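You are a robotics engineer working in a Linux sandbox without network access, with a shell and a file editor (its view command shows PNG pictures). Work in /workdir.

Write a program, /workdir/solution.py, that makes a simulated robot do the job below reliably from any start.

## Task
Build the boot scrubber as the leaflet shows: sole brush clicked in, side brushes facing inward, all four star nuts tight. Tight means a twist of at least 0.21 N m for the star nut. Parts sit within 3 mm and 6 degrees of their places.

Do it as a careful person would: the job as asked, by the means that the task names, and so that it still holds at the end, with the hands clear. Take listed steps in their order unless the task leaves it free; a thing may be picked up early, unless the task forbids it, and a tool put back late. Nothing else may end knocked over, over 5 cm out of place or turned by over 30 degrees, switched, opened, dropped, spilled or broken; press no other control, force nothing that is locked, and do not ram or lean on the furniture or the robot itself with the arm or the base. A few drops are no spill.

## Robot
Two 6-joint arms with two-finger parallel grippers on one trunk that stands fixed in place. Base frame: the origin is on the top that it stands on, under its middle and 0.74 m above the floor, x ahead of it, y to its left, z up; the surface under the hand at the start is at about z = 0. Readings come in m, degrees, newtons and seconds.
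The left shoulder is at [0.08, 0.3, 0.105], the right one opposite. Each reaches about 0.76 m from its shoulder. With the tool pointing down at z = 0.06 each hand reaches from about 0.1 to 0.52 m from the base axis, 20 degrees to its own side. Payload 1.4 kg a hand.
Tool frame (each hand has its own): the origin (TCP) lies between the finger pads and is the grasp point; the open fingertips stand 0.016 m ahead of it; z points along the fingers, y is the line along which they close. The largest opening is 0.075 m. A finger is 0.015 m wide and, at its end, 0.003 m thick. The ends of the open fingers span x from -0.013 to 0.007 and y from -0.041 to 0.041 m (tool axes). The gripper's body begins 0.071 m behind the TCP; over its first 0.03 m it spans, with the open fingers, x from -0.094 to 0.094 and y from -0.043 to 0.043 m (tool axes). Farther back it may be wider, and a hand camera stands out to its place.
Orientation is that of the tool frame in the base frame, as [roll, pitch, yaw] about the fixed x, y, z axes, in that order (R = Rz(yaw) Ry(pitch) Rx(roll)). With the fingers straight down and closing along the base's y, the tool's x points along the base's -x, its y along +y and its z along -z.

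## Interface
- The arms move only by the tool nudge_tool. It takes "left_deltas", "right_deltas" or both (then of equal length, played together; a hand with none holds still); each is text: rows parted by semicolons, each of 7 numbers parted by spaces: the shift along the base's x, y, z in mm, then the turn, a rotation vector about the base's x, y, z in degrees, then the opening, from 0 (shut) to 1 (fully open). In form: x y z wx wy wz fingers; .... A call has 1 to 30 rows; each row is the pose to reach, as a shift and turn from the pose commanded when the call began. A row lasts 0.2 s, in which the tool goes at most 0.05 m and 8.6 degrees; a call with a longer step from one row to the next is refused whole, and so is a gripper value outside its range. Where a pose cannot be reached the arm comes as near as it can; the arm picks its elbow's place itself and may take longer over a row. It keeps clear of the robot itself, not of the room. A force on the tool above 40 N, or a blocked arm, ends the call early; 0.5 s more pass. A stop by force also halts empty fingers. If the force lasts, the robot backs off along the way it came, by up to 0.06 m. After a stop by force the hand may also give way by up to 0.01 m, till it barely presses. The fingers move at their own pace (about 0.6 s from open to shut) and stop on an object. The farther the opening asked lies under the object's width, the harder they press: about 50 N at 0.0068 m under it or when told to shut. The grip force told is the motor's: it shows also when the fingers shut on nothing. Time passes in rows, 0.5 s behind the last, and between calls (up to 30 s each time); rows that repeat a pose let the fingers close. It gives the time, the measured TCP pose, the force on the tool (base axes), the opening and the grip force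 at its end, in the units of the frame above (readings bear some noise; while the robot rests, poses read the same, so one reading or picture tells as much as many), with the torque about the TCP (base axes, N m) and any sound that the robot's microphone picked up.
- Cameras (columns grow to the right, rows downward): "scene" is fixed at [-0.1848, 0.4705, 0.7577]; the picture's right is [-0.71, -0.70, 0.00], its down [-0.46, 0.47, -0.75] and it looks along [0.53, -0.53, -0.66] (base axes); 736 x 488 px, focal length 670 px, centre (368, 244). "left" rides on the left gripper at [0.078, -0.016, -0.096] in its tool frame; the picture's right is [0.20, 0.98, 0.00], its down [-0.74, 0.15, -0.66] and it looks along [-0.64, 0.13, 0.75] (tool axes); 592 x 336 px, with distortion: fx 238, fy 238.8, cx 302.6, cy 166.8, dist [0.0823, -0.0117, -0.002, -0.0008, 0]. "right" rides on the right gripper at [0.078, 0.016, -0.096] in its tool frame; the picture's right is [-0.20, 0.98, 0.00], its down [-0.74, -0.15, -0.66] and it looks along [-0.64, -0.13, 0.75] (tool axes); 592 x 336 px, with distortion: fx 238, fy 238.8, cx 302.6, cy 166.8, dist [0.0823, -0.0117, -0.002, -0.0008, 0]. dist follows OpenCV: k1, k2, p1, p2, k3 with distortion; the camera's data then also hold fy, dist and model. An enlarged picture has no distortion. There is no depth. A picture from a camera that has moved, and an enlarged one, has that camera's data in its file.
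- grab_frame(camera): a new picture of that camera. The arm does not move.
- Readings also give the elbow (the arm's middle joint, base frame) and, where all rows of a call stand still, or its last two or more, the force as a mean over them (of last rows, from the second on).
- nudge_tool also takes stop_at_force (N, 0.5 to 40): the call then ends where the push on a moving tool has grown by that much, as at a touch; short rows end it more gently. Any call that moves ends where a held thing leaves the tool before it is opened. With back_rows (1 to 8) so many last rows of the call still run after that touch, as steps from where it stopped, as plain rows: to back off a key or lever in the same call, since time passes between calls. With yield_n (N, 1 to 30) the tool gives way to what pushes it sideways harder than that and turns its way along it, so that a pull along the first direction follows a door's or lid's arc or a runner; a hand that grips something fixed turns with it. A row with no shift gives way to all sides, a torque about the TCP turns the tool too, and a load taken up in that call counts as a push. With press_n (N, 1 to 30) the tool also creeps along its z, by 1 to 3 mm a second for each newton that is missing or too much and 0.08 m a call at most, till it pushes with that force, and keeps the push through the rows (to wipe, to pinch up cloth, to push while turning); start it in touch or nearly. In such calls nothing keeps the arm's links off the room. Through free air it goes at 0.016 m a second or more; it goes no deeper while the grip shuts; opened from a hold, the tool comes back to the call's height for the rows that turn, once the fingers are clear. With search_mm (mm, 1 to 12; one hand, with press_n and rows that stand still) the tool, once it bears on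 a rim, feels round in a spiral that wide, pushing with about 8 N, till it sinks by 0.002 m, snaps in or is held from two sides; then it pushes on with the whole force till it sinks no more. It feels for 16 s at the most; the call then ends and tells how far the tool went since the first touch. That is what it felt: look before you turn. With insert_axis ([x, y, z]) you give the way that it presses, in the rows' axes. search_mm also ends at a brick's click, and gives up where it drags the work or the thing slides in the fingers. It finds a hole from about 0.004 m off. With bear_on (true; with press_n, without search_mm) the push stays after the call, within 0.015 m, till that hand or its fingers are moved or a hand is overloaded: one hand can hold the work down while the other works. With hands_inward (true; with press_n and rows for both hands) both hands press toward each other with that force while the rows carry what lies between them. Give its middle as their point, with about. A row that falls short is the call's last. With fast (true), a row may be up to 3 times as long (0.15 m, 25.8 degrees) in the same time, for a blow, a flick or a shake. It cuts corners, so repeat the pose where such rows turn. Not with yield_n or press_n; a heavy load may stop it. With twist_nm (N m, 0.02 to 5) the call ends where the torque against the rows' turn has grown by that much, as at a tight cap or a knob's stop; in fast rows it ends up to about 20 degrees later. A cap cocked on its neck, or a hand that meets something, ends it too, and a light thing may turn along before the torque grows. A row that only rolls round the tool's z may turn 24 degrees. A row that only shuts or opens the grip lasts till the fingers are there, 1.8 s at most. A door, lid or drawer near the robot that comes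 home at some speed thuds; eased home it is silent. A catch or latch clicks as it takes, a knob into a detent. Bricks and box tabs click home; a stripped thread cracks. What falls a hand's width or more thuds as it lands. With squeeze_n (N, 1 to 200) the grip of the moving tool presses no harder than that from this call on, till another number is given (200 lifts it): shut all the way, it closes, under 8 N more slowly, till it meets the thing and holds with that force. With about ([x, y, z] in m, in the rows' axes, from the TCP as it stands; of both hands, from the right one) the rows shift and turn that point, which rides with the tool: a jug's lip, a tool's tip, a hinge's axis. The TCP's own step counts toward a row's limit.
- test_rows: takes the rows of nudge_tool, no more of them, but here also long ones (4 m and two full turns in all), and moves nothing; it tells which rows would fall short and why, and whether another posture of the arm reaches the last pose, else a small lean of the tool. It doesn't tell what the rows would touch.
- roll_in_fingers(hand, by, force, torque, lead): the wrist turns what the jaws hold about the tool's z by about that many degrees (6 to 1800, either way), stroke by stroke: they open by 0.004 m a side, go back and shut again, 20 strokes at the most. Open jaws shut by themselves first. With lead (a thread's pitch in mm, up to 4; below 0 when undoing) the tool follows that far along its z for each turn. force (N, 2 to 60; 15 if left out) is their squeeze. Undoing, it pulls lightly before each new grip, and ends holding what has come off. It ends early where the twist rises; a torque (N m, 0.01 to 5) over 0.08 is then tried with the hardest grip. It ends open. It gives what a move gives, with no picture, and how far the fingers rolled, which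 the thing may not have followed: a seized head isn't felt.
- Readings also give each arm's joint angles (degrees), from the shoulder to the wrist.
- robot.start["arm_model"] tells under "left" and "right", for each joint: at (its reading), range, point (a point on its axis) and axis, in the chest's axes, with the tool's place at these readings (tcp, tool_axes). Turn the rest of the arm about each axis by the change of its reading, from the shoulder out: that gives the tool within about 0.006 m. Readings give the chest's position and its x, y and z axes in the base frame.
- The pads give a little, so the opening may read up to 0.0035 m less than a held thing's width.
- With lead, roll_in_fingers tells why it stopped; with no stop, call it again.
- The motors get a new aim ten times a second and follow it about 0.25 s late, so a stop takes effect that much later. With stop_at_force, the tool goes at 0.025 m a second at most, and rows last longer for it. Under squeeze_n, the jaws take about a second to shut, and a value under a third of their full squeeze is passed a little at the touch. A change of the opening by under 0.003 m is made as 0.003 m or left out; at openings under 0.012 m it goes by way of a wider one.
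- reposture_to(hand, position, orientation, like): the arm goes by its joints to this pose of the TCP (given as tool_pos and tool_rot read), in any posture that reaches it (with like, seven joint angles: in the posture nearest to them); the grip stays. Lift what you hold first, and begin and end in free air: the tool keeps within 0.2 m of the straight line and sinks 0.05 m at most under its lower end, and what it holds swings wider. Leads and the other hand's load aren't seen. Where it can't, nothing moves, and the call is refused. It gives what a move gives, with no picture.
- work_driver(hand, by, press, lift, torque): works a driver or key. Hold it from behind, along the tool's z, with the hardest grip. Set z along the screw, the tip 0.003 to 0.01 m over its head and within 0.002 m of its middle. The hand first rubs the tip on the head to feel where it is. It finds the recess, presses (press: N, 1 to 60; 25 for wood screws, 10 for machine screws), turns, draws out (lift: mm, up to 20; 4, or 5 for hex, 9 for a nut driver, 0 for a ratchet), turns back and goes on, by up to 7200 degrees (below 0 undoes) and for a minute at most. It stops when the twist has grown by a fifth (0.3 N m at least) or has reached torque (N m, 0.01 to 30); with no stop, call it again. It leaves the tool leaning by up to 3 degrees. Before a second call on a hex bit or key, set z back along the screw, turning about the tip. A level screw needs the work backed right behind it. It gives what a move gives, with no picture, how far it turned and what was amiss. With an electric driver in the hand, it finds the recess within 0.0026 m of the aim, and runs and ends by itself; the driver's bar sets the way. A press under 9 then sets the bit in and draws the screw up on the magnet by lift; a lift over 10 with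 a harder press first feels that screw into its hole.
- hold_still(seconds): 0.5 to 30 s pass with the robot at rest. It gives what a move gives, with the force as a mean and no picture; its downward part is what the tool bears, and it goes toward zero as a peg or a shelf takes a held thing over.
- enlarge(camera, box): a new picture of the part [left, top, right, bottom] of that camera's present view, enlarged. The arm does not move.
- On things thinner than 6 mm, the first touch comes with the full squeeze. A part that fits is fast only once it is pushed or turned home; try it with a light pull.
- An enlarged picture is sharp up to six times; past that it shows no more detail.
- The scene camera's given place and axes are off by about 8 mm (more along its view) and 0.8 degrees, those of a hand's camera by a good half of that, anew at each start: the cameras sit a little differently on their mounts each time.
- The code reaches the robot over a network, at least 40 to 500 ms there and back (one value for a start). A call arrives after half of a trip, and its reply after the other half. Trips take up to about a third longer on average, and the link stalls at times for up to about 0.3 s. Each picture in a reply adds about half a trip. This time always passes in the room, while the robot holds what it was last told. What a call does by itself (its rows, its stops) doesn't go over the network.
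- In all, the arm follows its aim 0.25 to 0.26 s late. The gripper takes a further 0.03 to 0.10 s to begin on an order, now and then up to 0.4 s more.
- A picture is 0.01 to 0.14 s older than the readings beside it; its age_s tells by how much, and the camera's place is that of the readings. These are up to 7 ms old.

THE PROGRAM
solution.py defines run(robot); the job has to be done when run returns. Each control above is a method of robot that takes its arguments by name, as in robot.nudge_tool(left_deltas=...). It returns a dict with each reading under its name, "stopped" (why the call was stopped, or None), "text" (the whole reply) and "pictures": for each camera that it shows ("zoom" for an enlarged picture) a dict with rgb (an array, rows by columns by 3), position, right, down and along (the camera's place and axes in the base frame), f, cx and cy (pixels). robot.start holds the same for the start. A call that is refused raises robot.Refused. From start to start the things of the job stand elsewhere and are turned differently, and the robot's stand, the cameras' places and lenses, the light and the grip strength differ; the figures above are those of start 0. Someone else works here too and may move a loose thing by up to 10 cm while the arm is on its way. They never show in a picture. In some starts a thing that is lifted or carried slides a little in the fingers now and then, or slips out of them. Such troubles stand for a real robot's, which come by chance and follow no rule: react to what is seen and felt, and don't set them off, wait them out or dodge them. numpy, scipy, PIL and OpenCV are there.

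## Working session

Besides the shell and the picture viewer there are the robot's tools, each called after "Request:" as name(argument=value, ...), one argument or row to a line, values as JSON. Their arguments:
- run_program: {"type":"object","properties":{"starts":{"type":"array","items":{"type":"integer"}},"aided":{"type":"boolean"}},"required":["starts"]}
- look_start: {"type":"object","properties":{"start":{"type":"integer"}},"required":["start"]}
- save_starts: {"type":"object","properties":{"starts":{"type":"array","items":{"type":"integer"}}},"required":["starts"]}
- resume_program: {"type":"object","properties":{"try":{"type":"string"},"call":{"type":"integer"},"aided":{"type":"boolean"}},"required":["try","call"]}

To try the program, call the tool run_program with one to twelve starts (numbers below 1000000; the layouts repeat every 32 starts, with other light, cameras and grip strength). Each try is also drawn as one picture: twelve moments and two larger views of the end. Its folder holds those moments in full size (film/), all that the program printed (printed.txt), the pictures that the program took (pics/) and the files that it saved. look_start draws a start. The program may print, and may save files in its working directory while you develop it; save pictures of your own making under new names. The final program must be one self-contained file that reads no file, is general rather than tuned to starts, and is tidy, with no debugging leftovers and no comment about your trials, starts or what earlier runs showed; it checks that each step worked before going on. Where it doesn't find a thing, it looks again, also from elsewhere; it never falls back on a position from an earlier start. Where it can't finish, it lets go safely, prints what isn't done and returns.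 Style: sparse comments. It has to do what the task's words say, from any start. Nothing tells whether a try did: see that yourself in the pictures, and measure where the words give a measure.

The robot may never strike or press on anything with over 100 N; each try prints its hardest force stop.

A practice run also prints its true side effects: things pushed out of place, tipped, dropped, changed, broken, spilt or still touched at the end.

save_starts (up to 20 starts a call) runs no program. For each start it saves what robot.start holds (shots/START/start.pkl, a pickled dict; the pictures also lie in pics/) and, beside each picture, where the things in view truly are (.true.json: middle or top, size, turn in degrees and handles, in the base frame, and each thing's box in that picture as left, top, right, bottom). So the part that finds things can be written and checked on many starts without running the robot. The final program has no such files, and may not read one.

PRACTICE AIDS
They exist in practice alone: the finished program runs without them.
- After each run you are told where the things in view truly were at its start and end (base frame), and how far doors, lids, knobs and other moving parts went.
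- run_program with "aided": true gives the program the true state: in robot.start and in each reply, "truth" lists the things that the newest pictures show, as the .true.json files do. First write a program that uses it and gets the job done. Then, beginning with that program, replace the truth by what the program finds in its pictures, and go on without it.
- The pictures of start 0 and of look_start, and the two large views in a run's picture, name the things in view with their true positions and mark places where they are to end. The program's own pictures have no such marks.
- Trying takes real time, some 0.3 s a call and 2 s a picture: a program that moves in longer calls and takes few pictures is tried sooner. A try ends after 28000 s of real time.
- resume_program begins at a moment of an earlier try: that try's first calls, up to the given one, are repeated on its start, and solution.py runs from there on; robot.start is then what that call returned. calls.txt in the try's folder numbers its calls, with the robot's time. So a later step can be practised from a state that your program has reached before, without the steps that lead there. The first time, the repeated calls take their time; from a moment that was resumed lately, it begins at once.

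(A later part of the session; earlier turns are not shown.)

```bash
cd /workdir && cat src/h_plan.py src/f_cell.py
```

```text
# ---------------------------------------------------------------- planning

HOVER = 0.06
ABOVE = 0.012
SKEW = {"scraper bar": 0.45}
Way = namedtuple("Way", "cost arm turn grip opening skew", defaults=[0, np.eye(4)])


def width_in(kind, grip):
    return np.ptp(SHAPES[kind].corners @ grip[:3, 1])


def hover(kind, G):
    return G @ pose(None, [0 if kind in ROUND else 0.025, 0, -HOVER])


def lifted(G, skew):
    return shifted(G, G[:3, :3] @ skew[:3, :3] @ G[2, :3] * 0.03)


def lying_grips(thing):
    """Tool poses on a part that doesn't stand upright, each with a cost."""
    middle = apply(thing.T, [0, 0, 0.0115]) if thing.kind == "nut" else thing.middle()
    floor, out = apply(thing.T, thing.shape.corners)[:, 2].min(), []
    for axis in [S[:3, 0] for S in turns(36 if thing.kind in ROUND else 4)] + [UP, -UP]:
        y, width = thing.T[:3, :3] @ axis, np.ptp(thing.shape.corners @ axis)
        for lean in range(-45, 51, 5) if abs(y[2]) < 0.2 and width < 0.06 else ():
            z = rot(y * lean * DEG) @ unit(y * y[2] - UP)
            R = np.c_[np.cross(y, z), y, z]
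            room = middle[2] - floor - 0.002 - 0.005 * abs(R[2, 0]) - (width / 2 + 0.007) * abs(y[2])
            past = min(room / -z[2], 0.0145)
            if past > 0.0035 or thing.kind not in ROUND:
                out.append((inv(thing.T) @ pose(R, middle + z * (past - 0.0145)), abs(lean) / 25 + 6 * abs(y[2])))
    return out


class Planner(Survey):
    def loose(self, kind):
        return [t for t in self.all_of(kind) if t.seat is None]

    def free_seats(self, kind):
        taken = [t.seat for t in self.all_of(kind)]
        return [k for k in range(len(SEATS[kind])) if k not in taken]

    def rate(self, arm, poses, opening, skip=(), more=()):
        """The cost of passing through these tool poses, by joint margins and clearance."""
        qs, room = [], 0.012
        for T in poses:
            qs.append(self.cal.joints(arm.hand, T))
            if margin(qs[-1]) < 1.5:
                return np.inf
        for q in qs:
            room = self.clearance(arm, q, opening, False, skip, more, room)
            if room < 0.001:
                return np.inf
        return 8 / min(map(margin, qs)) + 0.004 / room

    def rate_pick(self, arm, thing, grip, skew=np.eye(4)):
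        """The cost of taking a part with this grip, and the opening for it."""
        G, best = thing.T @ grip @ skew, (np.inf, 0)
        if margin(self.cal.joints(arm.hand, lifted(G, skew))) < 1:
            return best
        poses = G, backed(G, 0.02), backed(G, 0.045), hover(thing.kind, G)
        for k, extra in enumerate((0.024, 0.016, 0.01)):
            opening = min(width_in(thing.kind, grip) + extra, OPEN)
            best = min(best, (self.rate(arm, poses, opening, more=[thing]) + 0.7 * k + self.misgiving(arm, G), opening))
            if best[0] < 2:
                break
        return best

    def misgiving(self, arm, G):
        """An extra cost for tool poses like those at which something went wrong."""
        return sum(4 * np.exp(-(d / 0.03) ** 2 - (a / 0.35) ** 2) for d, a in (apart(G, T) for hand, T in self.mishaps if hand == arm.hand))

    def ways_to_pick(self, thing):
        """The ways to take a part as it lies, cheapest first."""
        up = FLIPS.get(thing.kind, np.eye(4)) if thing.T[2, 2] < 0 else np.eye(4)
        if (thing.T @ up)[2, 2] > 0.95:
            grips, likes = GRIPS[thing.kind], [up @ S for S in ALIKE[thing.kind]]
        else:
            grips, likes = lying_grips(thing), [np.eye(4)]
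        ways = []
        for arm in self.arms.values():
            for grip, cost in grips:
                more, opening, S = min(((*self.rate_pick(arm, thing, S @ grip), S) for S in likes), key=lambda o: o[0])
                if more < np.inf:
                    ways.append(Way(cost + more, arm, S, grip, opening))
        if grips and sum(way.cost < 6 for way in ways) < 3:
            ways += self.odd_ways(thing, [(S @ grip, cost) for S in likes for grip, cost in grips])
        return sorted(ways, key=lambda way: way.cost)

    def odd_ways(self, thing, grips):
        """Variations of the usual grips for a part that is far off or hemmed in. With a skew, the part turns to meet the pads."""
        ways, draw = [], self.rng.uniform
        for k in range(4000):
            arm, (grip, cost) = self.arms[HANDS[k % 2]], grips[self.rng.integers(len(grips))]
            G = thing.T @ pose(rz(draw(-0.25, 0.25) * (thing.kind in ROUND))) @ grip
            lengthwise = unit(np.cross(G[:3, 1], UP))
            shallow, along, tilt = draw(0, 0.007), draw(-0.012, 0.012) * (thing.kind not in ROUND), draw(-1, 1) * SKEW.get(thing.kind, 0.2)
            grip, skew = inv(thing.T) @ shifted(backed(G, shallow), lengthwise * along), pose(rot(lengthwise @ G[:3, :3] * tilt))
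            more, opening = self.rate_pick(arm, thing, grip, skew)
            if more < np.inf:
                ways.append(Way(cost + more + 1 + 300 * shallow + 60 * abs(along) + 12 * abs(tilt), arm, np.eye(4), grip, opening, skew))
            if len(ways) == 60:
                break
        return sorted(ways, key=lambda way: way.cost)[:15]

    def rate_seat(self, arm, thing, grip, place, lift):
        G, entry = self.frame.T @ place @ grip, ENTRY[thing.kind]
        low = shifted(G, UP * lift)
        poses = shifted(G, UP * (entry + ABOVE)), low, shifted(G, UP * (entry + lift) / 2), backed(low, 0.03)
        cost = self.rate(arm, poses, min(width_in(thing.kind, grip) + 0.01, OPEN), [thing])
        return cost + (self.misgiving(arm, G) + 100 * lift if cost < np.inf else 0)

    def best_place(self, arm, thing, grip, seat):
        """(cost, the part's pose on the frame, how high over that it is let go) for a part held this way."""
        kind, best = thing.kind, (np.inf, None, 0)
        for flip in [np.eye(4)] + [FLIPS[kind]] * (kind in FLIPS) if kind in FLIPS else [np.eye(4)]:
            for S in ALIKE[kind] if (flip @ grip)[2, 2] < 0.3 else ():
                place = SEATS[kind][seat] @ S @ flip
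                for lift in LIFTS.get(kind, [0]):
                    cost = self.rate_seat(arm, thing, grip, place, lift) if 100 * lift < best[0] else np.inf
                    if cost < best[0]:
                        best = cost, place, lift
        return best

    def direct_ways(self, thing, seats, known):
        """For each seat the cheapest (cost, way) that brings a part there in one go."""
        best = {seat: (np.inf, None) for seat in seats}
        for way in self.ways_to_pick(thing):
            for seat in seats:
                if way.cost + 0.5 < best[seat][0]:
                    key = way.arm.hand, way.grip.tobytes(), seat
                    if key not in known:
                        known[key] = self.best_place(way.arm, thing, way.grip, seat)[0]
                    best[seat] = min(best[seat], (way.cost + known[key], way), key=lambda o: o[0])
        return best

    def next_move(self, kind):
        """Shares the loose parts out among the free seats; gives the easiest (part, seat, way or None)."""
        things, seats, known = self.loose(kind), self.free_seats(kind), {}
        ways = [self.direct_ways(thing, seats, known) for thing in things]
        shares = [list(zip(range(len(things)), order)) for order in permutations(seats, len(things))]
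        share = min(shares, key=lambda share: sum(min(ways[k][seat][0], 50) for k, seat in share))
        k, seat = min(share, key=lambda pair: ways[pair[0]][pair[1]][0])
        return things[k], seat, ways[k][seat][1]

    def stations(self, thing):
        """Poses on bare table for putting a part down on its way, the handiest first."""
        P = level(0, 12).reshape(-1, 3)
        reach = np.sort([np.linalg.norm(P[:, :2] - BASE[h][:2], axis=1) for h in HANDS], 0)
        handy = np.abs(reach[0] - 0.33) + 0.4 * np.maximum(reach[1] - 0.42, 0) + self.rng.uniform(0, 0.06, len(P))
        others, out = [t for t in self.standing([thing])], []
        for at in P[np.argsort(handy)[:250]]:
            for tilt in (0, 90) if thing.kind in ROUND and abs(thing.T[2, 2]) < 0.95 or thing.kind == "nut" and thing.T[2, 2] < 0 else (0,):
                for yaw in self.rng.uniform(0, 2 * np.pi, 1 if thing.kind in ROUND else 3):
                    new = Thing(thing.kind, resting(thing.kind, rz(yaw) @ ry(tilt * DEG), at))
                    B, r = apply(new.T, BALLS[thing.kind][:, :3]), BALLS[thing.kind][:, 3]
                    if at[0] > 0.12 and all(shape.gap(apply(inv(T), B), r) > 0.028 for shape, T in [(FIXTURES, np.eye(4))] + self.solids([thing])):
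                        out.append(new)
        return out[:150]

    def plan_detour(self, thing, seat, ways):
        """A way of holding a part, and a pose on the table from which it can be brought to its seat."""
        known, onward, kind = {}, {}, thing.kind
        likes = ALIKE[kind] + [S @ FLIPS[kind] for S in ALIKE[kind] if kind in FLIPS]
        self.things.remove(thing)
        best = np.inf, None, None
        for station in self.stations(thing):
            for way in ways:
                grips = [S @ way.grip for S in likes if (station.T @ S @ way.grip)[2, 2] < -0.5]
                cost, grip = min(((self.rate_pick(way.arm, station, grip)[0], grip) for grip in grips), key=lambda o: o[0], default=(np.inf, 0))
                if cost + way.cost + 1 < best[0]:
                    if station not in onward:
                        onward[station] = 0 if seat is None else self.direct_ways(station, [seat], known)[seat][0]
                    total = cost + way.cost + onward[station]
                    if total < best[0]:
                        best = total, way, station.T @ grip @ inv(way.grip)
            if len(onward) > (6 if best[1] else 40):
                break
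        self.things.append(thing)
        return best[1:]

    def plan_strokes(self, seat):
        """The arm and its tool poses on a nut for the longest clockwise stroke."""
        best = -np.inf, None, None
        for arm in self.arms.values():
            for grip, cost in GRIPS["nut"]:
                poses = [SEATS["nut"][seat] @ S @ grip for S in turns(48)[::-1]]
                costs = [self.rate(arm, [self.frame.T @ G, shifted(self.frame.T @ G, UP * 0.02)], 0.046, self.all_of("nut")) for G in poses]
                for first in range(48):
                    count = next((n for n in range(30) if costs[(first + n) % 48] > 3.5), 30)
                    run = (poses + poses)[first:first + count]
                    worth = count - 3 * cost - (2 * self.misgiving(arm, self.frame.T @ run[0]) if run else 0)
                    if count > 5 and worth > best[0] and self.rate(arm, [backed(shifted(self.frame.T @ run[0], UP * 0.008), 0.045)], 0.046) < np.inf:
                        best = worth, arm, run
        return best[1:]


# ---------------------------------------------------------------- the work cell

LEVERS = np.array([0.5, 0.45, 0.4, 0.25, 0.2, 0.1])


class Cell:
    """What is known of the room, with looking and free moves."""

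    def __init__(self, robot):
        self.robot = robot
        self.cal = Calibration(robot.start)
        self.heard = []
        self.arms = {h: Arm(robot, h, self.cal, self.heard) for h in HANDS}
        self.gains = {name: grey_balance(pic["rgb"]) for name, pic in robot.start["pictures"].items()}
        self.lens = {name: View(pic, self.gains[name]) for name, pic in robot.start["pictures"].items()}
        self.frame, self.things = Thing("frame", np.eye(4)), []
        self.rng = np.random.default_rng(1)
        self.leash = 0.33
        self.views, self.mishaps, self.stops, self.acting = [], [], [], None

    def other(self, arm):
        return self.arms[HANDS[arm.hand == "left"]]

    def standing(self, skip=()):
        held = [arm.held for arm in self.arms.values()]
        return [t for t in [self.frame] + self.things if t not in held and t not in skip]

    def solids(self, skip=()):
        return [(t.shape, t.T) for t in self.standing(skip)]

    def clearance(self, arm, q, opening=None, held=True, skip=(), more=(), within=0.02):
        P, r = arm.balls(q, opening, held)
        outward = np.linalg.norm(P[:, :2] - BASE[arm.hand][:2], axis=1) + r
        least = min((P[:, 2] - r + 0.006 * (r < 0.003)).min(), GUARDED[arm.hand].gap(P[:-3], r[:-3], within), self.leash + within - outward.max())
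        low, high = (P - r[:, None]).min(0) - within, (P + r[:, None]).max(0) + within
        for t in [*self.standing(skip), *more]:
            middle = t.middle()
            if np.linalg.norm(middle - np.clip(middle, low, high)) < np.linalg.norm(t.shape.high - t.shape.middle):
                least = min(least, t.shape.gap(apply(inv(t.T), P), r, within))
        return least

    def arm_gap(self, arm, q):
        other = self.other(arm)
        (P, r), (Q, s) = arm.balls(q), other.balls(other.aim)
        P, r, Q, s = P[r > 0.009], r[r > 0.009], Q[s > 0.009], s[s > 0.009]
        return (np.linalg.norm(P[:, None] - Q, axis=2) - r[:, None] - s).min() - 0.03

    def hub(self, arm, heading, roll, radius=0.3, height=0.21):
        """Joints for a drawn-in pose above everything on the table."""
        p = BASE[arm.hand] * [1, 1, 0] + rz(heading) @ [radius, 0, height]
        q = ik(arm.hand, pose(tool_down(heading, (0.3 + 2 * (height - 0.15) + max(radius - 0.35, 0) * 1.5)), p))
        return np.r_[q[:5], roll]

    def raised(self, arm, q, by):
        T = shifted(arm.cal.tool(arm.hand, q), UP * by)
        for lean in (0, 0.15, 0.3, 0.45, 0.6):
            up = arm.cal.joints(arm.hand, pose(rz(q[0]) @ ry(-lean) @ rz(-q[0]) @ T[:3, :3], T[:3, 3]))
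            if margin(up) > 1:
                return up
        return q

    def route(self, arm, goal, room):
        ends = [(fk(arm.hand, q), min(self.clearance(arm, q, within=room), self.arm_gap(arm, q))) for q in (arm.aim, goal)]
        known = {}

        def free(a, b):
            key = (a.tobytes(), b.tobytes())
            if key not in known:
                n = int(np.abs(b - a) @ LEVERS / 0.02) + 2
                known[key] = all(clear(a + (b - a) * u) for u in self.rng.permutation(n)[:, None] / n + 1 / n)
            return known[key]

        def clear(q):
            T = fk(arm.hand, q)
            need = min(room, *(gap - 0.002 + 0.12 * apart(T, E)[0] for E, gap in ends))
            if any(np.abs(q - stop) @ LEVERS < 2.5 * need for who, stop in self.stops if who is arm):
                return False
            return self.clearance(arm, q, within=room) >= need and self.arm_gap(arm, q) >= need

        def vias(q):
            return [q] + [self.raised(arm, q, by) for by in (0.04, 0.08, 0.14)]

        paths = [[a, b, goal] for a in vias(arm.aim) for b in vias(goal)]
        for size in ((0.38, 0.2), (0.3, 0.21), (0.24, 0.22), (0.28, 0.3)):
            hubs = [self.hub(arm, q[0], q[5], *size) for q in (arm.aim, goal)]
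            paths += [[a, *hubs, b, goal] for a in vias(arm.aim) for b in vias(goal)]
        paths.sort(key=lambda path: np.abs(np.diff([arm.aim] + path, axis=0)).max(1).sum())
        for path in paths:
            legs = [(a, b) for a, b in zip([arm.aim] + path, path) if np.abs(a - b).max() > 1e-9]
            if all(free(a, b) for a, b in legs):
                return [b for _, b in legs]
        return None

    def travel(self, arm, goal, room=0.018):
        """Moves through free air to joints or to a tool pose."""
        goal = arm.joints(goal) if goal.ndim == 2 else goal
        path = self.route(arm, goal, room)
        if path is None and not self.parked(self.other(arm)):
            self.park(self.other(arm))
            path = self.route(arm, goal, room)
        if path is None:
            path = self.route(arm, goal, room / 3)
        if path is None:
            raise Failed("no free way for the %s arm" % arm.hand)
        self.take(arm, path)

    def take(self, arm, path):
        """Follows a route; a place where that ends early is kept clear of from then on."""
        try:
            if path:
                arm.sweep(path)
        except Failed:
            self.stops.append((arm, arm.q))
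            self.get_clear(arm)
            raise

    def get_clear(self, arm, first=()):
        """Moves a hand a few centimetres: to one of the first poses, or else where it has most room."""
        def room(T):
            qs = [self.cal.joints(arm.hand, between(arm.aimed(), T, u)) for u in (0.3, 0.6, 1)]
            if min(map(margin, qs)) < 0:
                return -np.inf
            return sum(min(self.clearance(arm, q, within=0.06), self.arm_gap(arm, q)) for q in qs)

        others = [shifted(arm.aimed(), 0.04 * unit([*xy, z])) for xy in ring(1, 8) for z in (0, 1)] + [shifted(arm.aimed(), UP * 0.04)]
        for T in [*first, *sorted(others, key=room)[:-6:-1]]:
            with suppress(Failed):
                return arm.glide(T, 0.008)

    def rest(self, arm):
        return self.hub(arm, arm.side * 1.4, 0, 0.27, 0.22)

    def parked(self, arm):
        return np.abs(arm.aim - self.rest(arm)).max() < 0.02

    def park(self, arm):
        for _ in range(3):
            path = self.route(arm, self.rest(arm), 0.018) or self.route(arm, self.rest(arm), 0.006)
            if path is None and not self.parked(arm):
                self.get_clear(arm)
                continue
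            with suppress(Failed):
                return self.take(arm, path)

    def look(self, name, points=None, box=None):
        """A picture with the calibrated pose; enlarged to a box, or so as to show the given points."""
        arm, lens = self.arms.get(name), self.lens[name]
        if points is not None:
            lens.T = self.cal.camera(name, arm and arm.q)[0]
            uv = np.clip(lens.project(points), 0, lens.size)
            size = np.clip(max(np.ptp(uv, axis=0) / lens.size), 1 / 6, 1) * lens.size
            low = np.clip((uv.min(0) + uv.max(0) - size) / 2, 0, lens.size - size)
            box = *low, *(low + size)
        if box is None:
            reply = self.robot.grab_frame(camera=name)
        else:
            reply = self.robot.enlarge(camera=name, box=[int(v) for v in box])
        self.heard.append(reply.get("heard", ""))
        view = View(next(iter(reply["pictures"].values())), self.gains[name])
        view.name, view.q = name, arm and arm.sighted()
        view.arms = {h: (a.q, a.width) for h, a in self.arms.items()}
        self.place_view(view)
        self.expose(view)
        return view

    def expose(self, view):
        """Scales a picture so that the bare table always looks equally bright."""
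        uv = np.stack(np.meshgrid(*[np.linspace(5, n - 6, 24) for n in view.size]), -1).reshape(-1, 2)
        P, colour = view.on_plane(uv, 0), sample(view.rgb, uv) * view.gains
        bare = (np.ptp(colour, axis=1) < 0.12 * colour.mean(1)) & (colour.mean(1) > 70) & (np.abs(P[:, :2] - [0.35, 0]) < [0.35, 0.6]).all(1)
        bare[bare] = ~hidden(view, P[bare], view.hides + self.solids())
        if bare.sum() > 20:
            view.gains = view.gains * np.float32(160 / np.median(colour[bare]))

    def place_view(self, view):
        view.T = self.cal.camera(view.name, view.q)[0]
        view.hides = [(FIXTURES, np.eye(4))] + [s for h, state in view.arms.items() for s in self.arms[h].shapes(*state)]
        if view.name in HANDS:
            view.tool = self.cal.tool(view.name, view.q)

    def in_the_way(self, but):
        held = [(arm.held.shape, arm.tool() @ arm.in_hand) for arm in self.arms.values() if arm.held not in (None, *but)]
        return held + [(t.shape, t.T) for t in self.standing(but) if t.kind != "wall"]

    def outline(self, thing):
        """A thing's shape and what lies before it; the frame comes with the parts that are fixed on it."""
        fixed = [t for t in self.things if t.checked and t.kind != "nut"] if thing is self.frame else []
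        parts = [(thing.shape, np.eye(4), 1)] + [(t.shape, t.place, 0.5 * (t.kind != "sleeve")) for t in fixed]
        return joined(parts), self.in_the_way([thing, *fixed])

    def sight_landmark(self, view, thing, mark, need):
        """Fits a landmark in a view and learns from it; gives its pose as this view has it, or None."""
        shape, hides = self.outline(thing)
        cov = self.cal.spread(view.name, view.q, mark)
        sd = np.sqrt(np.diag(cov))
        start = np.clip(2.5 * (sd[:3].max() + 0.12 * sd[3:].max()), 0.004, 0.035)
        reaches = [r for r in (0.035, 0.025, 0.018, 0.012, 0.008, 0.005, 0.003) if r < start * 1.3] + [0.002, 0.001, 0.001]
        args = [view], shape, self.cal.place(mark), cov, reaches, hides
        fit = Fit(*args)
        if fit.support < 0.55 and start > 0.004 and fit.count > 100:
            size, axes = np.linalg.eigh(cov[:3, :3])
            steps = cov[:, :3] @ axes[:, 1:] / np.sqrt(size[1:])
            fit = max(fit, best_fit(np.vstack([ring(1.2, 6), ring(2.4, 8)]) @ steps.T, *args), key=lambda f: f.support)
        if fit.support < need:
            return None
        M = inv(view.T) @ fit.T
        measured = fit.T @ twist(np.linalg.solve(fit.info + 25 * np.eye(6), np.linalg.solve(cov, fit.x)))
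        self.cal.add(view.name, view.q, inv(view.T) @ measured, fit.info, mark)
        thing.T = self.cal.place(mark)
        self.place_view(view)
        return view.T @ M

    def sight_frame(self, view, need=0.45):
        seen = self.sight_landmark(view, self.frame, 0, need)
        self.place_frame()
        return seen

    def place_frame(self):
        self.frame.T = self.cal.place()
        for thing in self.things:
            if thing.seat is not None:
                thing.T = self.frame.T @ thing.place

    def sight_fingers(self, arm):
        return self.cal.sight_fingers(arm.hand, [View(self.robot.start["pictures"][arm.hand], self.gains[arm.hand]), self.look(arm.hand)])

    def viewpoints(self, arm, count, headings, good=lambda C: True):
        """Random joint poses above everything on the table, with their camera poses."""
        out = []
        for _ in range(8000):
            draw = self.rng.uniform
            q = self.hub(arm, draw(*headings), draw(-1.8, 1.8), draw(0.18, min(self.leash - 0.05, 0.48)), draw(0.17, 0.24))
            q[3:5] += draw(-0.4, 0.4), draw(-0.6, 0.6)
            if margin(q) < 3:
                continue
            T = self.cal.tool(arm.hand, q)
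            C = T @ self.cal.eye(arm.hand)
            if T[2, 3] > 0.17 and good(C) and self.clearance(arm, q, within=0.04) > 0.035 and self.arm_gap(arm, q) > 0.03:
                out.append((q, C))
                if len(out) == count:
                    break
        return out

    def calibrate(self, arm, wanted):
        """Shows the frame to a hand's camera from the poses that tell most about the arm."""
        middle = apply(self.frame.T, [0, 0, 0.02])

        def shows(C):
            x, y, z = apply(inv(C), middle)
            return z > 0.15 and abs(x / z) < 0.5 and -0.45 < y / z < -0.1

        def gain(q):
            M, J, noise = self.cal.expected(arm.hand, q)
            blur = np.diag([0.001] * 3 + [0.006] * 3) ** 2 * np.linalg.norm(M[:3, 3]) ** 2 + noise
            return np.linalg.slogdet(np.eye(6) + np.linalg.solve(blur, J @ self.cal.cov @ J.T))[1] - 0.8 * np.abs(q - arm.aim).max()

        heading = bearing(arm.hand, middle)
        poses, good = [q for q, _ in self.viewpoints(arm, 60, (heading - 0.7, heading + 0.7), shows)], 0
        for _ in range(min(wanted + 4, len(poses))):
            if good < wanted and self.visit(arm, poses.pop(int(np.argmax([gain(q) for q in poses])))):
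                view = self.views[-1]
                corners = apply(self.frame.T, self.frame.shape.corners)
                if good and max(np.ptp(view.project(corners), axis=0) / view.size) < 0.6:
                    view = self.look(arm.hand, np.vstack([corners + 0.012, corners - 0.012]))
                good += self.sight_frame(view) is not None
        return good

    def visit(self, arm, q):
        """Goes there and keeps a picture."""
        try:
            self.travel(arm, q, 0.03)
        except Failed:
            return False
        self.views.append(self.look(arm.hand))
        return True
```

```bash
cd /workdir && cat src/i_job.py
```

```text
# ---------------------------------------------------------------- the job

ORDER = ("sole brush", "scraper bar", "sleeve", "side brush", "nut")
PITCH = 0.00125
TORQUE = 0.3


class Gone(Failed):
    """A thing isn't where it was thought to be."""

    def __init__(self, thing):
        super().__init__("the %s isn't where it was" % thing.kind)
        self.thing = thing


def spin_of(T):
    """How far a pose is turned about its z."""
    return pose(rz(yaw_of(T)))


def spins(kind):
    """Starting turns for fitting a part."""
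    return np.outer((0, 0.3, -0.3) if kind == "nut" else (0,), np.eye(6)[5])


class Job(Planner):
    def sight_thing(self, view, thing, sizes):
        """Fits a part in a view, near the pose that it is thought to have."""
        args = [view], thing.shape, thing.T, spread_about(thing.T, thing.shape.middle, sizes)
        return max((best_fit(spins(thing.kind), *args, NARROWING[k:], self.in_the_way([thing])) for k in (1, 3)), key=lambda fit: fit.support)

    def sight_loose(self, view, thing, spread):
        """Corrects a loose part's pose from a view."""
        tilt = 0.005 if thing.kind not in ROUND else 0.04 if abs(thing.T[2, 2]) > 0.999 else 0.08
        fit = self.sight_thing(view, thing, [spread, spread, 0.0015, tilt, tilt, 0.3 if thing.kind == "nut" else 0.05])
        if fit.support < 0.4:
            raise Gone(thing)
        thing.T = levelled(fit.T, thing.shape.middle)

    def sight_held(self, arm):
        """Finds how the part sits in the fingers. Earlier pictures count too, unless it has slid between the pads."""
        thing, A = arm.held, adjoint(inv(arm.grasped))
        small = thing.kind in ROUND
        view = self.look(arm.hand, around(apply(arm.tool() @ arm.in_hand, thing.shape.middle), 0.035) if small else None)
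        view.T, view.hides = inv(view.tool) @ view.T, [(shape, inv(view.tool) @ T) for shape, T in view.hides]
        spread = A @ np.diag([0.005, 0.0005, 0.006, 0.005, 0.08 if small else 0.04, 0.005]) ** 2 @ A.T
        spread += np.diag([0.0006, 0.0006, 0, 0, 0, 0.4]) ** 2 * (thing.kind == "nut")
        args = thing.shape, arm.grasped, spread, [0.003, 0.002, 0.001, 0.001]
        best = best_fit(spins(thing.kind) + untwist(inv(arm.grasped) @ arm.in_hand), [view], *args)
        slides = [A @ [x, 0, z, 0, turn, 0] for x in (-0.005, 0, 0.005) for z in (-0.005, 0, 0.005, 0.01, 0.015) for turn in (-0.08, 0, 0.08)]
        slid = best_fit(np.array(slides) + best.x * np.eye(6)[5] * small, [view], *args)
        best = slid if slid.support > best.support + 0.03 else best
        arm.shots = [v for v in arm.shots if apart(v.tool, view.tool)[0] > 0.02][-2:] + [view]
        fit = best_fit([untwist(inv(arm.grasped) @ arm.in_hand), best.x], arm.shots, *args)
        if Fit([view], thing.shape, fit.T, [1e-5] * 6, [0.001]).support < best.support - 0.07:
            fit, arm.shots = best, [view]
        arm.in_hand = fit.T
        return fit

    def pick(self, thing, way):
        """Takes a part up; gives False if it lies so differently that the way has to be planned again."""
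        arm, grip, was = way.arm, way.turn @ way.grip, thing.T
        self.park(self.other(arm))
        self.acting = arm, thing.T @ grip @ way.skew
        self.travel(arm, hover(thing.kind, self.acting[1]))
        arm.grip(way.opening)
        view = self.look(arm.hand)
        for near in self.standing([thing]):
            if near.kind in COUNT and near.seat is None and near.shape.gap(apply(inv(near.T), thing.middle()[None]), np.zeros(1), 0.1) < 0.09:
                fit = self.sight_thing(view, near, [0.004, 0.004, 0.001, 0.005, 0.005, 0.02])
                near.T = fit.T if fit.support > 0.5 and near.kind != "board" else near.T
        for rough in (0.008, 0.003):
            if thing.kind in ROUND or rough < 0.008:
                view = self.look(arm.hand, around(thing.middle(), 0.04) if thing.kind in ROUND else None)
            self.sight_loose(view, thing, rough)
            grip = inv(spin_of(inv(was) @ thing.T)) @ way.turn @ way.grip if thing.kind in ROUND else grip
            cost, opening = self.rate_pick(arm, thing, grip, way.skew)
            G = thing.T @ grip @ way.skew
            if cost == np.inf or apart(G, self.acting[1])[0] > 0.012:
                return False
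            if rough == 0.008 or apart(backed(G, 0.045), arm.aimed())[0] > 0.0025:
                if opening != arm.opening:
                    arm.grip(opening)
                arm.settle(backed(G, 0.045))
        arm.glide(G)
        if apart(arm.tool(), G)[0] > 0.01:
            raise Gone(thing)
        arm.grip(0)
        if not max(width_in(thing.kind, grip) - 0.006, 0.001) < arm.width < width_in(thing.kind, grip) + 0.005:
            raise Gone(thing)
        arm.held, arm.in_hand = thing, inv(arm.tool()) @ G @ inv(grip)
        arm.in_hand[1, 3] = inv(grip)[1, 3]
        arm.grasped, arm.shots, arm.span = arm.in_hand.copy(), [], arm.width
        arm.glide(lifted(arm.aimed(), way.skew))
        self.sight_held(arm)
        return True

    def fetch(self, kind):
        if not self.loose(kind):
            self.survey_again()
            raise Failed("no %s was to be found" % kind)
        thing, seat, way = self.next_move(kind)
        if way is None:
            way = self.plan_detour(thing, seat, self.ways_to_pick(thing))[0]
        if way is None:
            raise Gone(thing)
        thing.goal = seat
        if not self.pick(thing, way):
            raise Failed("the %s lies otherwise than it seemed" % kind)

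    def let_go(self, arm, T):
        thing = arm.held
        arm.grip(arm.span + 0.014)
        thing.T, arm.held = T, None
        arm.glide(backed(arm.aimed(), 0.035), 0.008)

    def put_down(self, arm, T):
        self.travel(arm, shifted(T, UP * 0.028) @ inv(arm.in_hand))
        self.sight_held(arm)
        arm.settle(shifted(T, UP * 0.02) @ inv(arm.in_hand), 0.003)
        arm.glide(shifted(T, -UP * 0.002) @ inv(arm.in_hand), 0.003)
        self.let_go(arm, T)

    def set_aside(self, arm, seat=None):
        """Puts the held part on the table; with a seat, so that it can be brought there afterwards."""
        station = self.plan_detour(arm.held, seat, [Way(0, arm, np.eye(4), inv(arm.in_hand))])[1]
        if station is not None:
            self.put_down(arm, station)
        return station is not None

    def frame_seen(self, arm, doubt=False):
        """The frame's pose as a hand's camera has it now; where that shows too little, as it was known."""
        seen = self.sight_frame(self.look(arm.hand), 0.42)
        if seen is None and doubt and not self.frame_stays():
            raise Gone(self.frame)
        return self.frame.T if seen is None else seen

    def preview(self, arm, G):
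        """Looks at the frame from near the tool pose G, where the held part hides least of it."""
        lens, shape, options = self.lens[arm.hand], self.outline(self.frame)[0], []
        points = apply(self.frame.T, shape.P[::7])
        for x, y in scatter(0.075, 0.025):
            q = self.cal.joints(arm.hand, shifted(G, [x, y, 0]))
            q = self.raised(arm, q, max(0.2 - G[2, 3], 0.02)) if q is not None else q
            if margin(q) > 1 and self.clearance(arm, q) > 0.012:
                T = self.cal.tool(arm.hand, q)
                lens.T, lens.hides = T @ self.cal.eye(arm.hand), arm.shapes(q, arm.width)[:3] + [(arm.held.shape, T @ arm.in_hand)]
                options.append((sightliness(lens, points, [(shape, self.frame.T)]).mean() / (0.1 + np.hypot(x, y)), q))
        if options:
            self.travel(arm, max(options, key=lambda o: o[0])[1])
            self.sight_held(arm)
            self.frame_seen(arm, doubt=True)

    def line_up(self, arm, place):
        """Brings the held part to rest just above its way in; gives the tool's pose with the part in its seat."""
        thing, F = arm.held, self.frame.T
        rise = UP * (ENTRY[thing.kind] + ABOVE)
        for _ in range(4):
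            arm.settle(shifted(F @ place, rise) @ inv(arm.in_hand))
            F = self.frame_seen(arm)
            self.sight_held(arm)
            held = self.cal.tool(arm.hand, arm.sighted()) @ arm.in_hand
            if thing.kind in ROUND:
                place = place @ spin_of(inv(F @ place) @ held)
            d, a = apart(shifted(F @ place, rise), held)
            if d < 0.0012 and a < (1.5 if thing.kind in ROUND else 0.5) * DEG:
                break
        return F @ place @ inv(arm.in_hand), place

    def short_of(self, arm, G):
        return arm.tool()[2, 3] - G[2, 3]

    def thread(self, arm, G, entry, lift):
        """Lowers the held part into its seat, feeling round where it catches."""
        for height in (entry - 0.01, (entry - 0.01 + lift) / 2, lift):
            low = shifted(G, UP * height)
            arm.glide(low, 0.002 if height == entry - 0.01 else 0.004)
            for size in (0.001, 0.004), (0.004, 0.008):
                if self.short_of(arm, low) > 0.0045:
                    arm.wiggle(low, *size)
            if self.short_of(arm, G) < entry - 0.02 and arm.held.kind == "sleeve" and self.short_of(arm, low) > 0.0045:
                return arm.resync()
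            if self.short_of(arm, low) > 0.0045:
                raise Failed("the %s doesn't go in" % arm.held.kind)
            if height <= lift:
                return
        arm.push(low, 5)
        arm.push(low, 0)

    def snapped(self):
        sounds = " ".join(self.heard)
        return sounds.rfind("snap") > sounds.rfind("pop")

    def press(self, arm, G, forces):
        for force in forces:
            if not self.snapped():
                arm.push(G, force)
        arm.push(G, 0)

    def click_in(self, arm, G):
        arm.glide(shifted(G, -UP * 0.004), 0.002)
        if self.short_of(arm, G) > 0.002:
            arm.wiggle(shifted(G, -UP * 0.006), 0.001, 0.004)
        self.press(arm, G, (10, 14, 18, 21))

    def press_home(self, thing):
        """Presses on the sole brush with shut fingers; if it doesn't click, it counts as loose again."""
        top = thing.T @ mm(0, 0, 46)
        options = [(self.rate(arm, [G, shifted(G, UP * 0.025)], 0, [thing]) + cost, arm, G) for arm in self.arms.values()
                   for grip, cost in grips(0, range(0, 41, 10), 0, 0, pad=14.5) for G in (top @ S @ grip for S in turns(12))]
        cost, arm, G = min(options, key=lambda o: o[0])
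        if cost == np.inf:
            raise Failed("the sole brush can't be pressed home")
        self.park(self.other(arm))
        self.travel(arm, shifted(G, UP * 0.025))
        arm.grip(0)
        arm.settle(shifted(G, UP * 0.02), 0.003)
        arm.glide(G)
        self.press(arm, G, (8, 14, 19, 24, 28, 32))
        arm.glide(shifted(G, UP * 0.025))
        arm.grip(OPEN)
        if not self.snapped():
            thing.seat = None
            raise Failed("the sole brush doesn't click in")
        thing.checked = True

    def misfit(self, view, thing, F):
        """How far a part is seen to be from its place on the frame at F."""
        thing.T = F @ thing.place
        fit = self.sight_thing(view, thing, [0.002, 0.002, 0.006, 0.02, 0.02, 0.3 if thing.kind == "nut" else 0.02])
        return np.linalg.norm(apply(fit.T, thing.shape.middle) - thing.middle()) if fit.support > 0.35 else np.inf

    def check_seated(self, arm, thing, within):
        view = self.look(arm.hand)
        F = self.sight_frame(view, 0.42)
        if self.misfit(view, thing, self.frame.T if F is None else F) > within:
            self.recheck(thing)

    def recheck(self, thing):
        views = self.close_looks(thing.middle(), 0.04 if thing.kind in ROUND else 0.11, [thing])
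        if not np.median([self.misfit(view, thing, self.frame.T) for view in views]) < 0.005:
            raise Gone(thing)
        thing.checked = thing.kind not in ("nut", "sole brush")

    def deliver(self, arm):
        """Brings the held part to its seat, or else to the table for a better grip."""
        thing, grip = arm.held, inv(arm.in_hand)
        cost, place, lift = self.best_place(arm, thing, grip, thing.goal)
        if cost > 12 and self.set_aside(arm, thing.goal) or cost == np.inf and self.set_aside(arm):
            return
        if cost == np.inf:
            raise Failed("the %s can't be brought to its place" % thing.kind)
        entry, G = ENTRY[thing.kind], self.frame.T @ place @ grip
        self.acting = arm, G
        self.preview(arm, shifted(G, UP * (entry + ABOVE)))
        self.travel(arm, shifted(self.frame.T @ place @ inv(arm.in_hand), UP * (entry + ABOVE)))
        G, place = self.line_up(arm, place)
        if self.rate_seat(arm, thing, inv(arm.in_hand), place, lift) == np.inf and cost < np.inf and apart(grip, inv(arm.in_hand))[0] > 0.003:
            raise Failed("the %s has slid in the fingers" % thing.kind)
        if thing.kind == "sole brush":
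            self.click_in(arm, G)
        else:
            self.thread(arm, G, entry, lift)
        thing.seat, thing.place = thing.goal, shifted(place, UP * lift * (thing.kind == "nut"))
        self.let_go(arm, self.frame.T @ thing.place)
        self.cal.loosen(0.0005)
        self.check_seated(arm, thing, 0.003)
        thing.checked = thing.kind != "nut" and (thing.kind != "sole brush" or self.snapped())

    def tighten(self, nut):
        """Screws a nut down stroke by stroke, till it resists at the height of its seat."""
        arm, run = self.plan_strokes(nut.seat)
        if arm is None:
            raise Failed("no hand can turn the nut")
        self.park(self.other(arm))
        self.acting = arm, self.frame.T @ run[0]

        def poses(F):
            return [shifted(F @ G, UP * (nut.place[2, 3] - SEATS["nut"][0][2, 3])) for G in run]

        self.travel(arm, backed(poses(self.frame.T)[0], 0.045))
        arm.grip(0.046)
        F = self.frame_seen(arm, doubt=True)
        arm.settle(backed(poses(F)[0], 0.03))
        arm.glide(poses(F)[0])
        stalls = 0
        while nut.turned < 12 and stalls < 2:
            arm.grip(0)
            if not 0.024 < arm.width < 0.034:
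                raise Gone(nut)
            turned, stalled = arm.screw(poses(F), TORQUE)
            stalls = stalls + 1 if stalled and (not stalls or turned < 30 * DEG) else int(stalled)
            nut.turned += turned / (2 * np.pi)
            nut.place[2, 3] = max(nut.place[2, 3] - PITCH * turned / (2 * np.pi), SEATS["nut"][0][2, 3] + 0.0005)
            arm.grip(0.046)
            arm.resync() if stalled else None
            arm.unwind(poses(F))
        arm.glide(backed(arm.aimed(), 0.035), 0.008)
        if stalls < 2:
            raise Gone(nut)
        nut.place[2, 3] = SEATS["nut"][0][2, 3]
        self.check_seated(arm, nut, 0.003)
        nut.checked = True

    def pending(self):
        """The next step in the leaflet's order, as (what isn't done, how to do it)."""
        for arm in self.arms.values():
            if arm.held:
                return lambda: self.deliver(arm)
        for kind in ORDER:
            for thing in self.all_of(kind):
                if thing.seat is not None and not thing.checked:
                    return lambda: self.tighten(thing) if kind == "nut" else self.press_home(thing) if kind == "sole brush" else self.recheck(thing)
            if self.free_seats(kind):
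                return lambda: self.fetch(kind)

    def back_off(self, arm):
        """Gets a hand clear of whatever it touches; notes a part that has left it."""
        arm.grip(arm.opening)
        lost = arm.held if arm.held and arm.width < max(arm.span - 0.005, 0.001) else None
        if lost:
            lost.T, arm.held = arm.tool() @ arm.in_hand, None
        if arm.held:
            over = footprint(self.frame, arm.tool()[:3, 3], 0.02)
            top = (PLATE / 1000 + ENTRY[arm.held.kind] + ABOVE) if over else 0
            rise = max(SEATS[arm.held.kind][0][2, 3] - PLATE / 1000 + top - (arm.tool() @ arm.in_hand)[2, 3], 0.01)
            moves = [shifted(arm.aimed(), UP * rise)]
        else:
            arm.grip(max(arm.opening, arm.width + 0.014))
            moves = [backed(arm.aimed(), 0.04), shifted(arm.aimed(), UP * 0.03)] if self.clearance(arm, arm.q) < 0.015 else []
        if moves:
            self.get_clear(arm, moves)
        return lost

    def recover(self, why):
        """Takes stock after a step that went wrong."""
        gone = {getattr(why, "thing", None)}
        if self.acting:
            (arm, G), self.acting = self.acting, None
            self.mishaps.append((arm.hand, G))
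            gone.add(self.back_off(arm))
        if self.frame in gone or not self.frame_stays():
            for arm in self.arms.values():
                self.park(arm)
            self.follow_frame()
        for thing in gone - {None, self.frame}:
            self.things.remove(thing)
            self.survey_again(thing.middle())

    def build(self):
        self.survey()
        trouble, troubles = None, 0
        while trouble or self.pending():
            try:
                self.recover(trouble) if trouble else self.pending()()
                trouble = None
            except Failed as why:
                trouble, troubles = why, troubles + 1
                if troubles > 24:
                    raise

    def leave(self):
        """Puts down whatever is held and draws the hands back."""
        for arm in self.arms.values():
            with suppress(Failed):
                self.back_off(arm)
                if arm.held:
                    self.set_aside(arm)
            self.park(arm)

    def undone(self):
        out = ["%d %s not in place" % (len(self.free_seats(kind)), kind) for kind in ORDER if self.free_seats(kind)]
        out += [] if self.snapped() else ["the sole brush isn't clicked in"]
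        loose = 4 - sum(nut.checked for nut in self.all_of("nut"))
        return out + ["%d nut not tight" % loose] * bool(loose)


def run(robot):
    job = Job(robot)
    try:
        job.build()
    except Failed as why:
        print("Stopped:", why)
    job.leave()
    print("Not done: " + "; ".join(job.undone()) if job.undone() else "The boot scrubber is built.")
```

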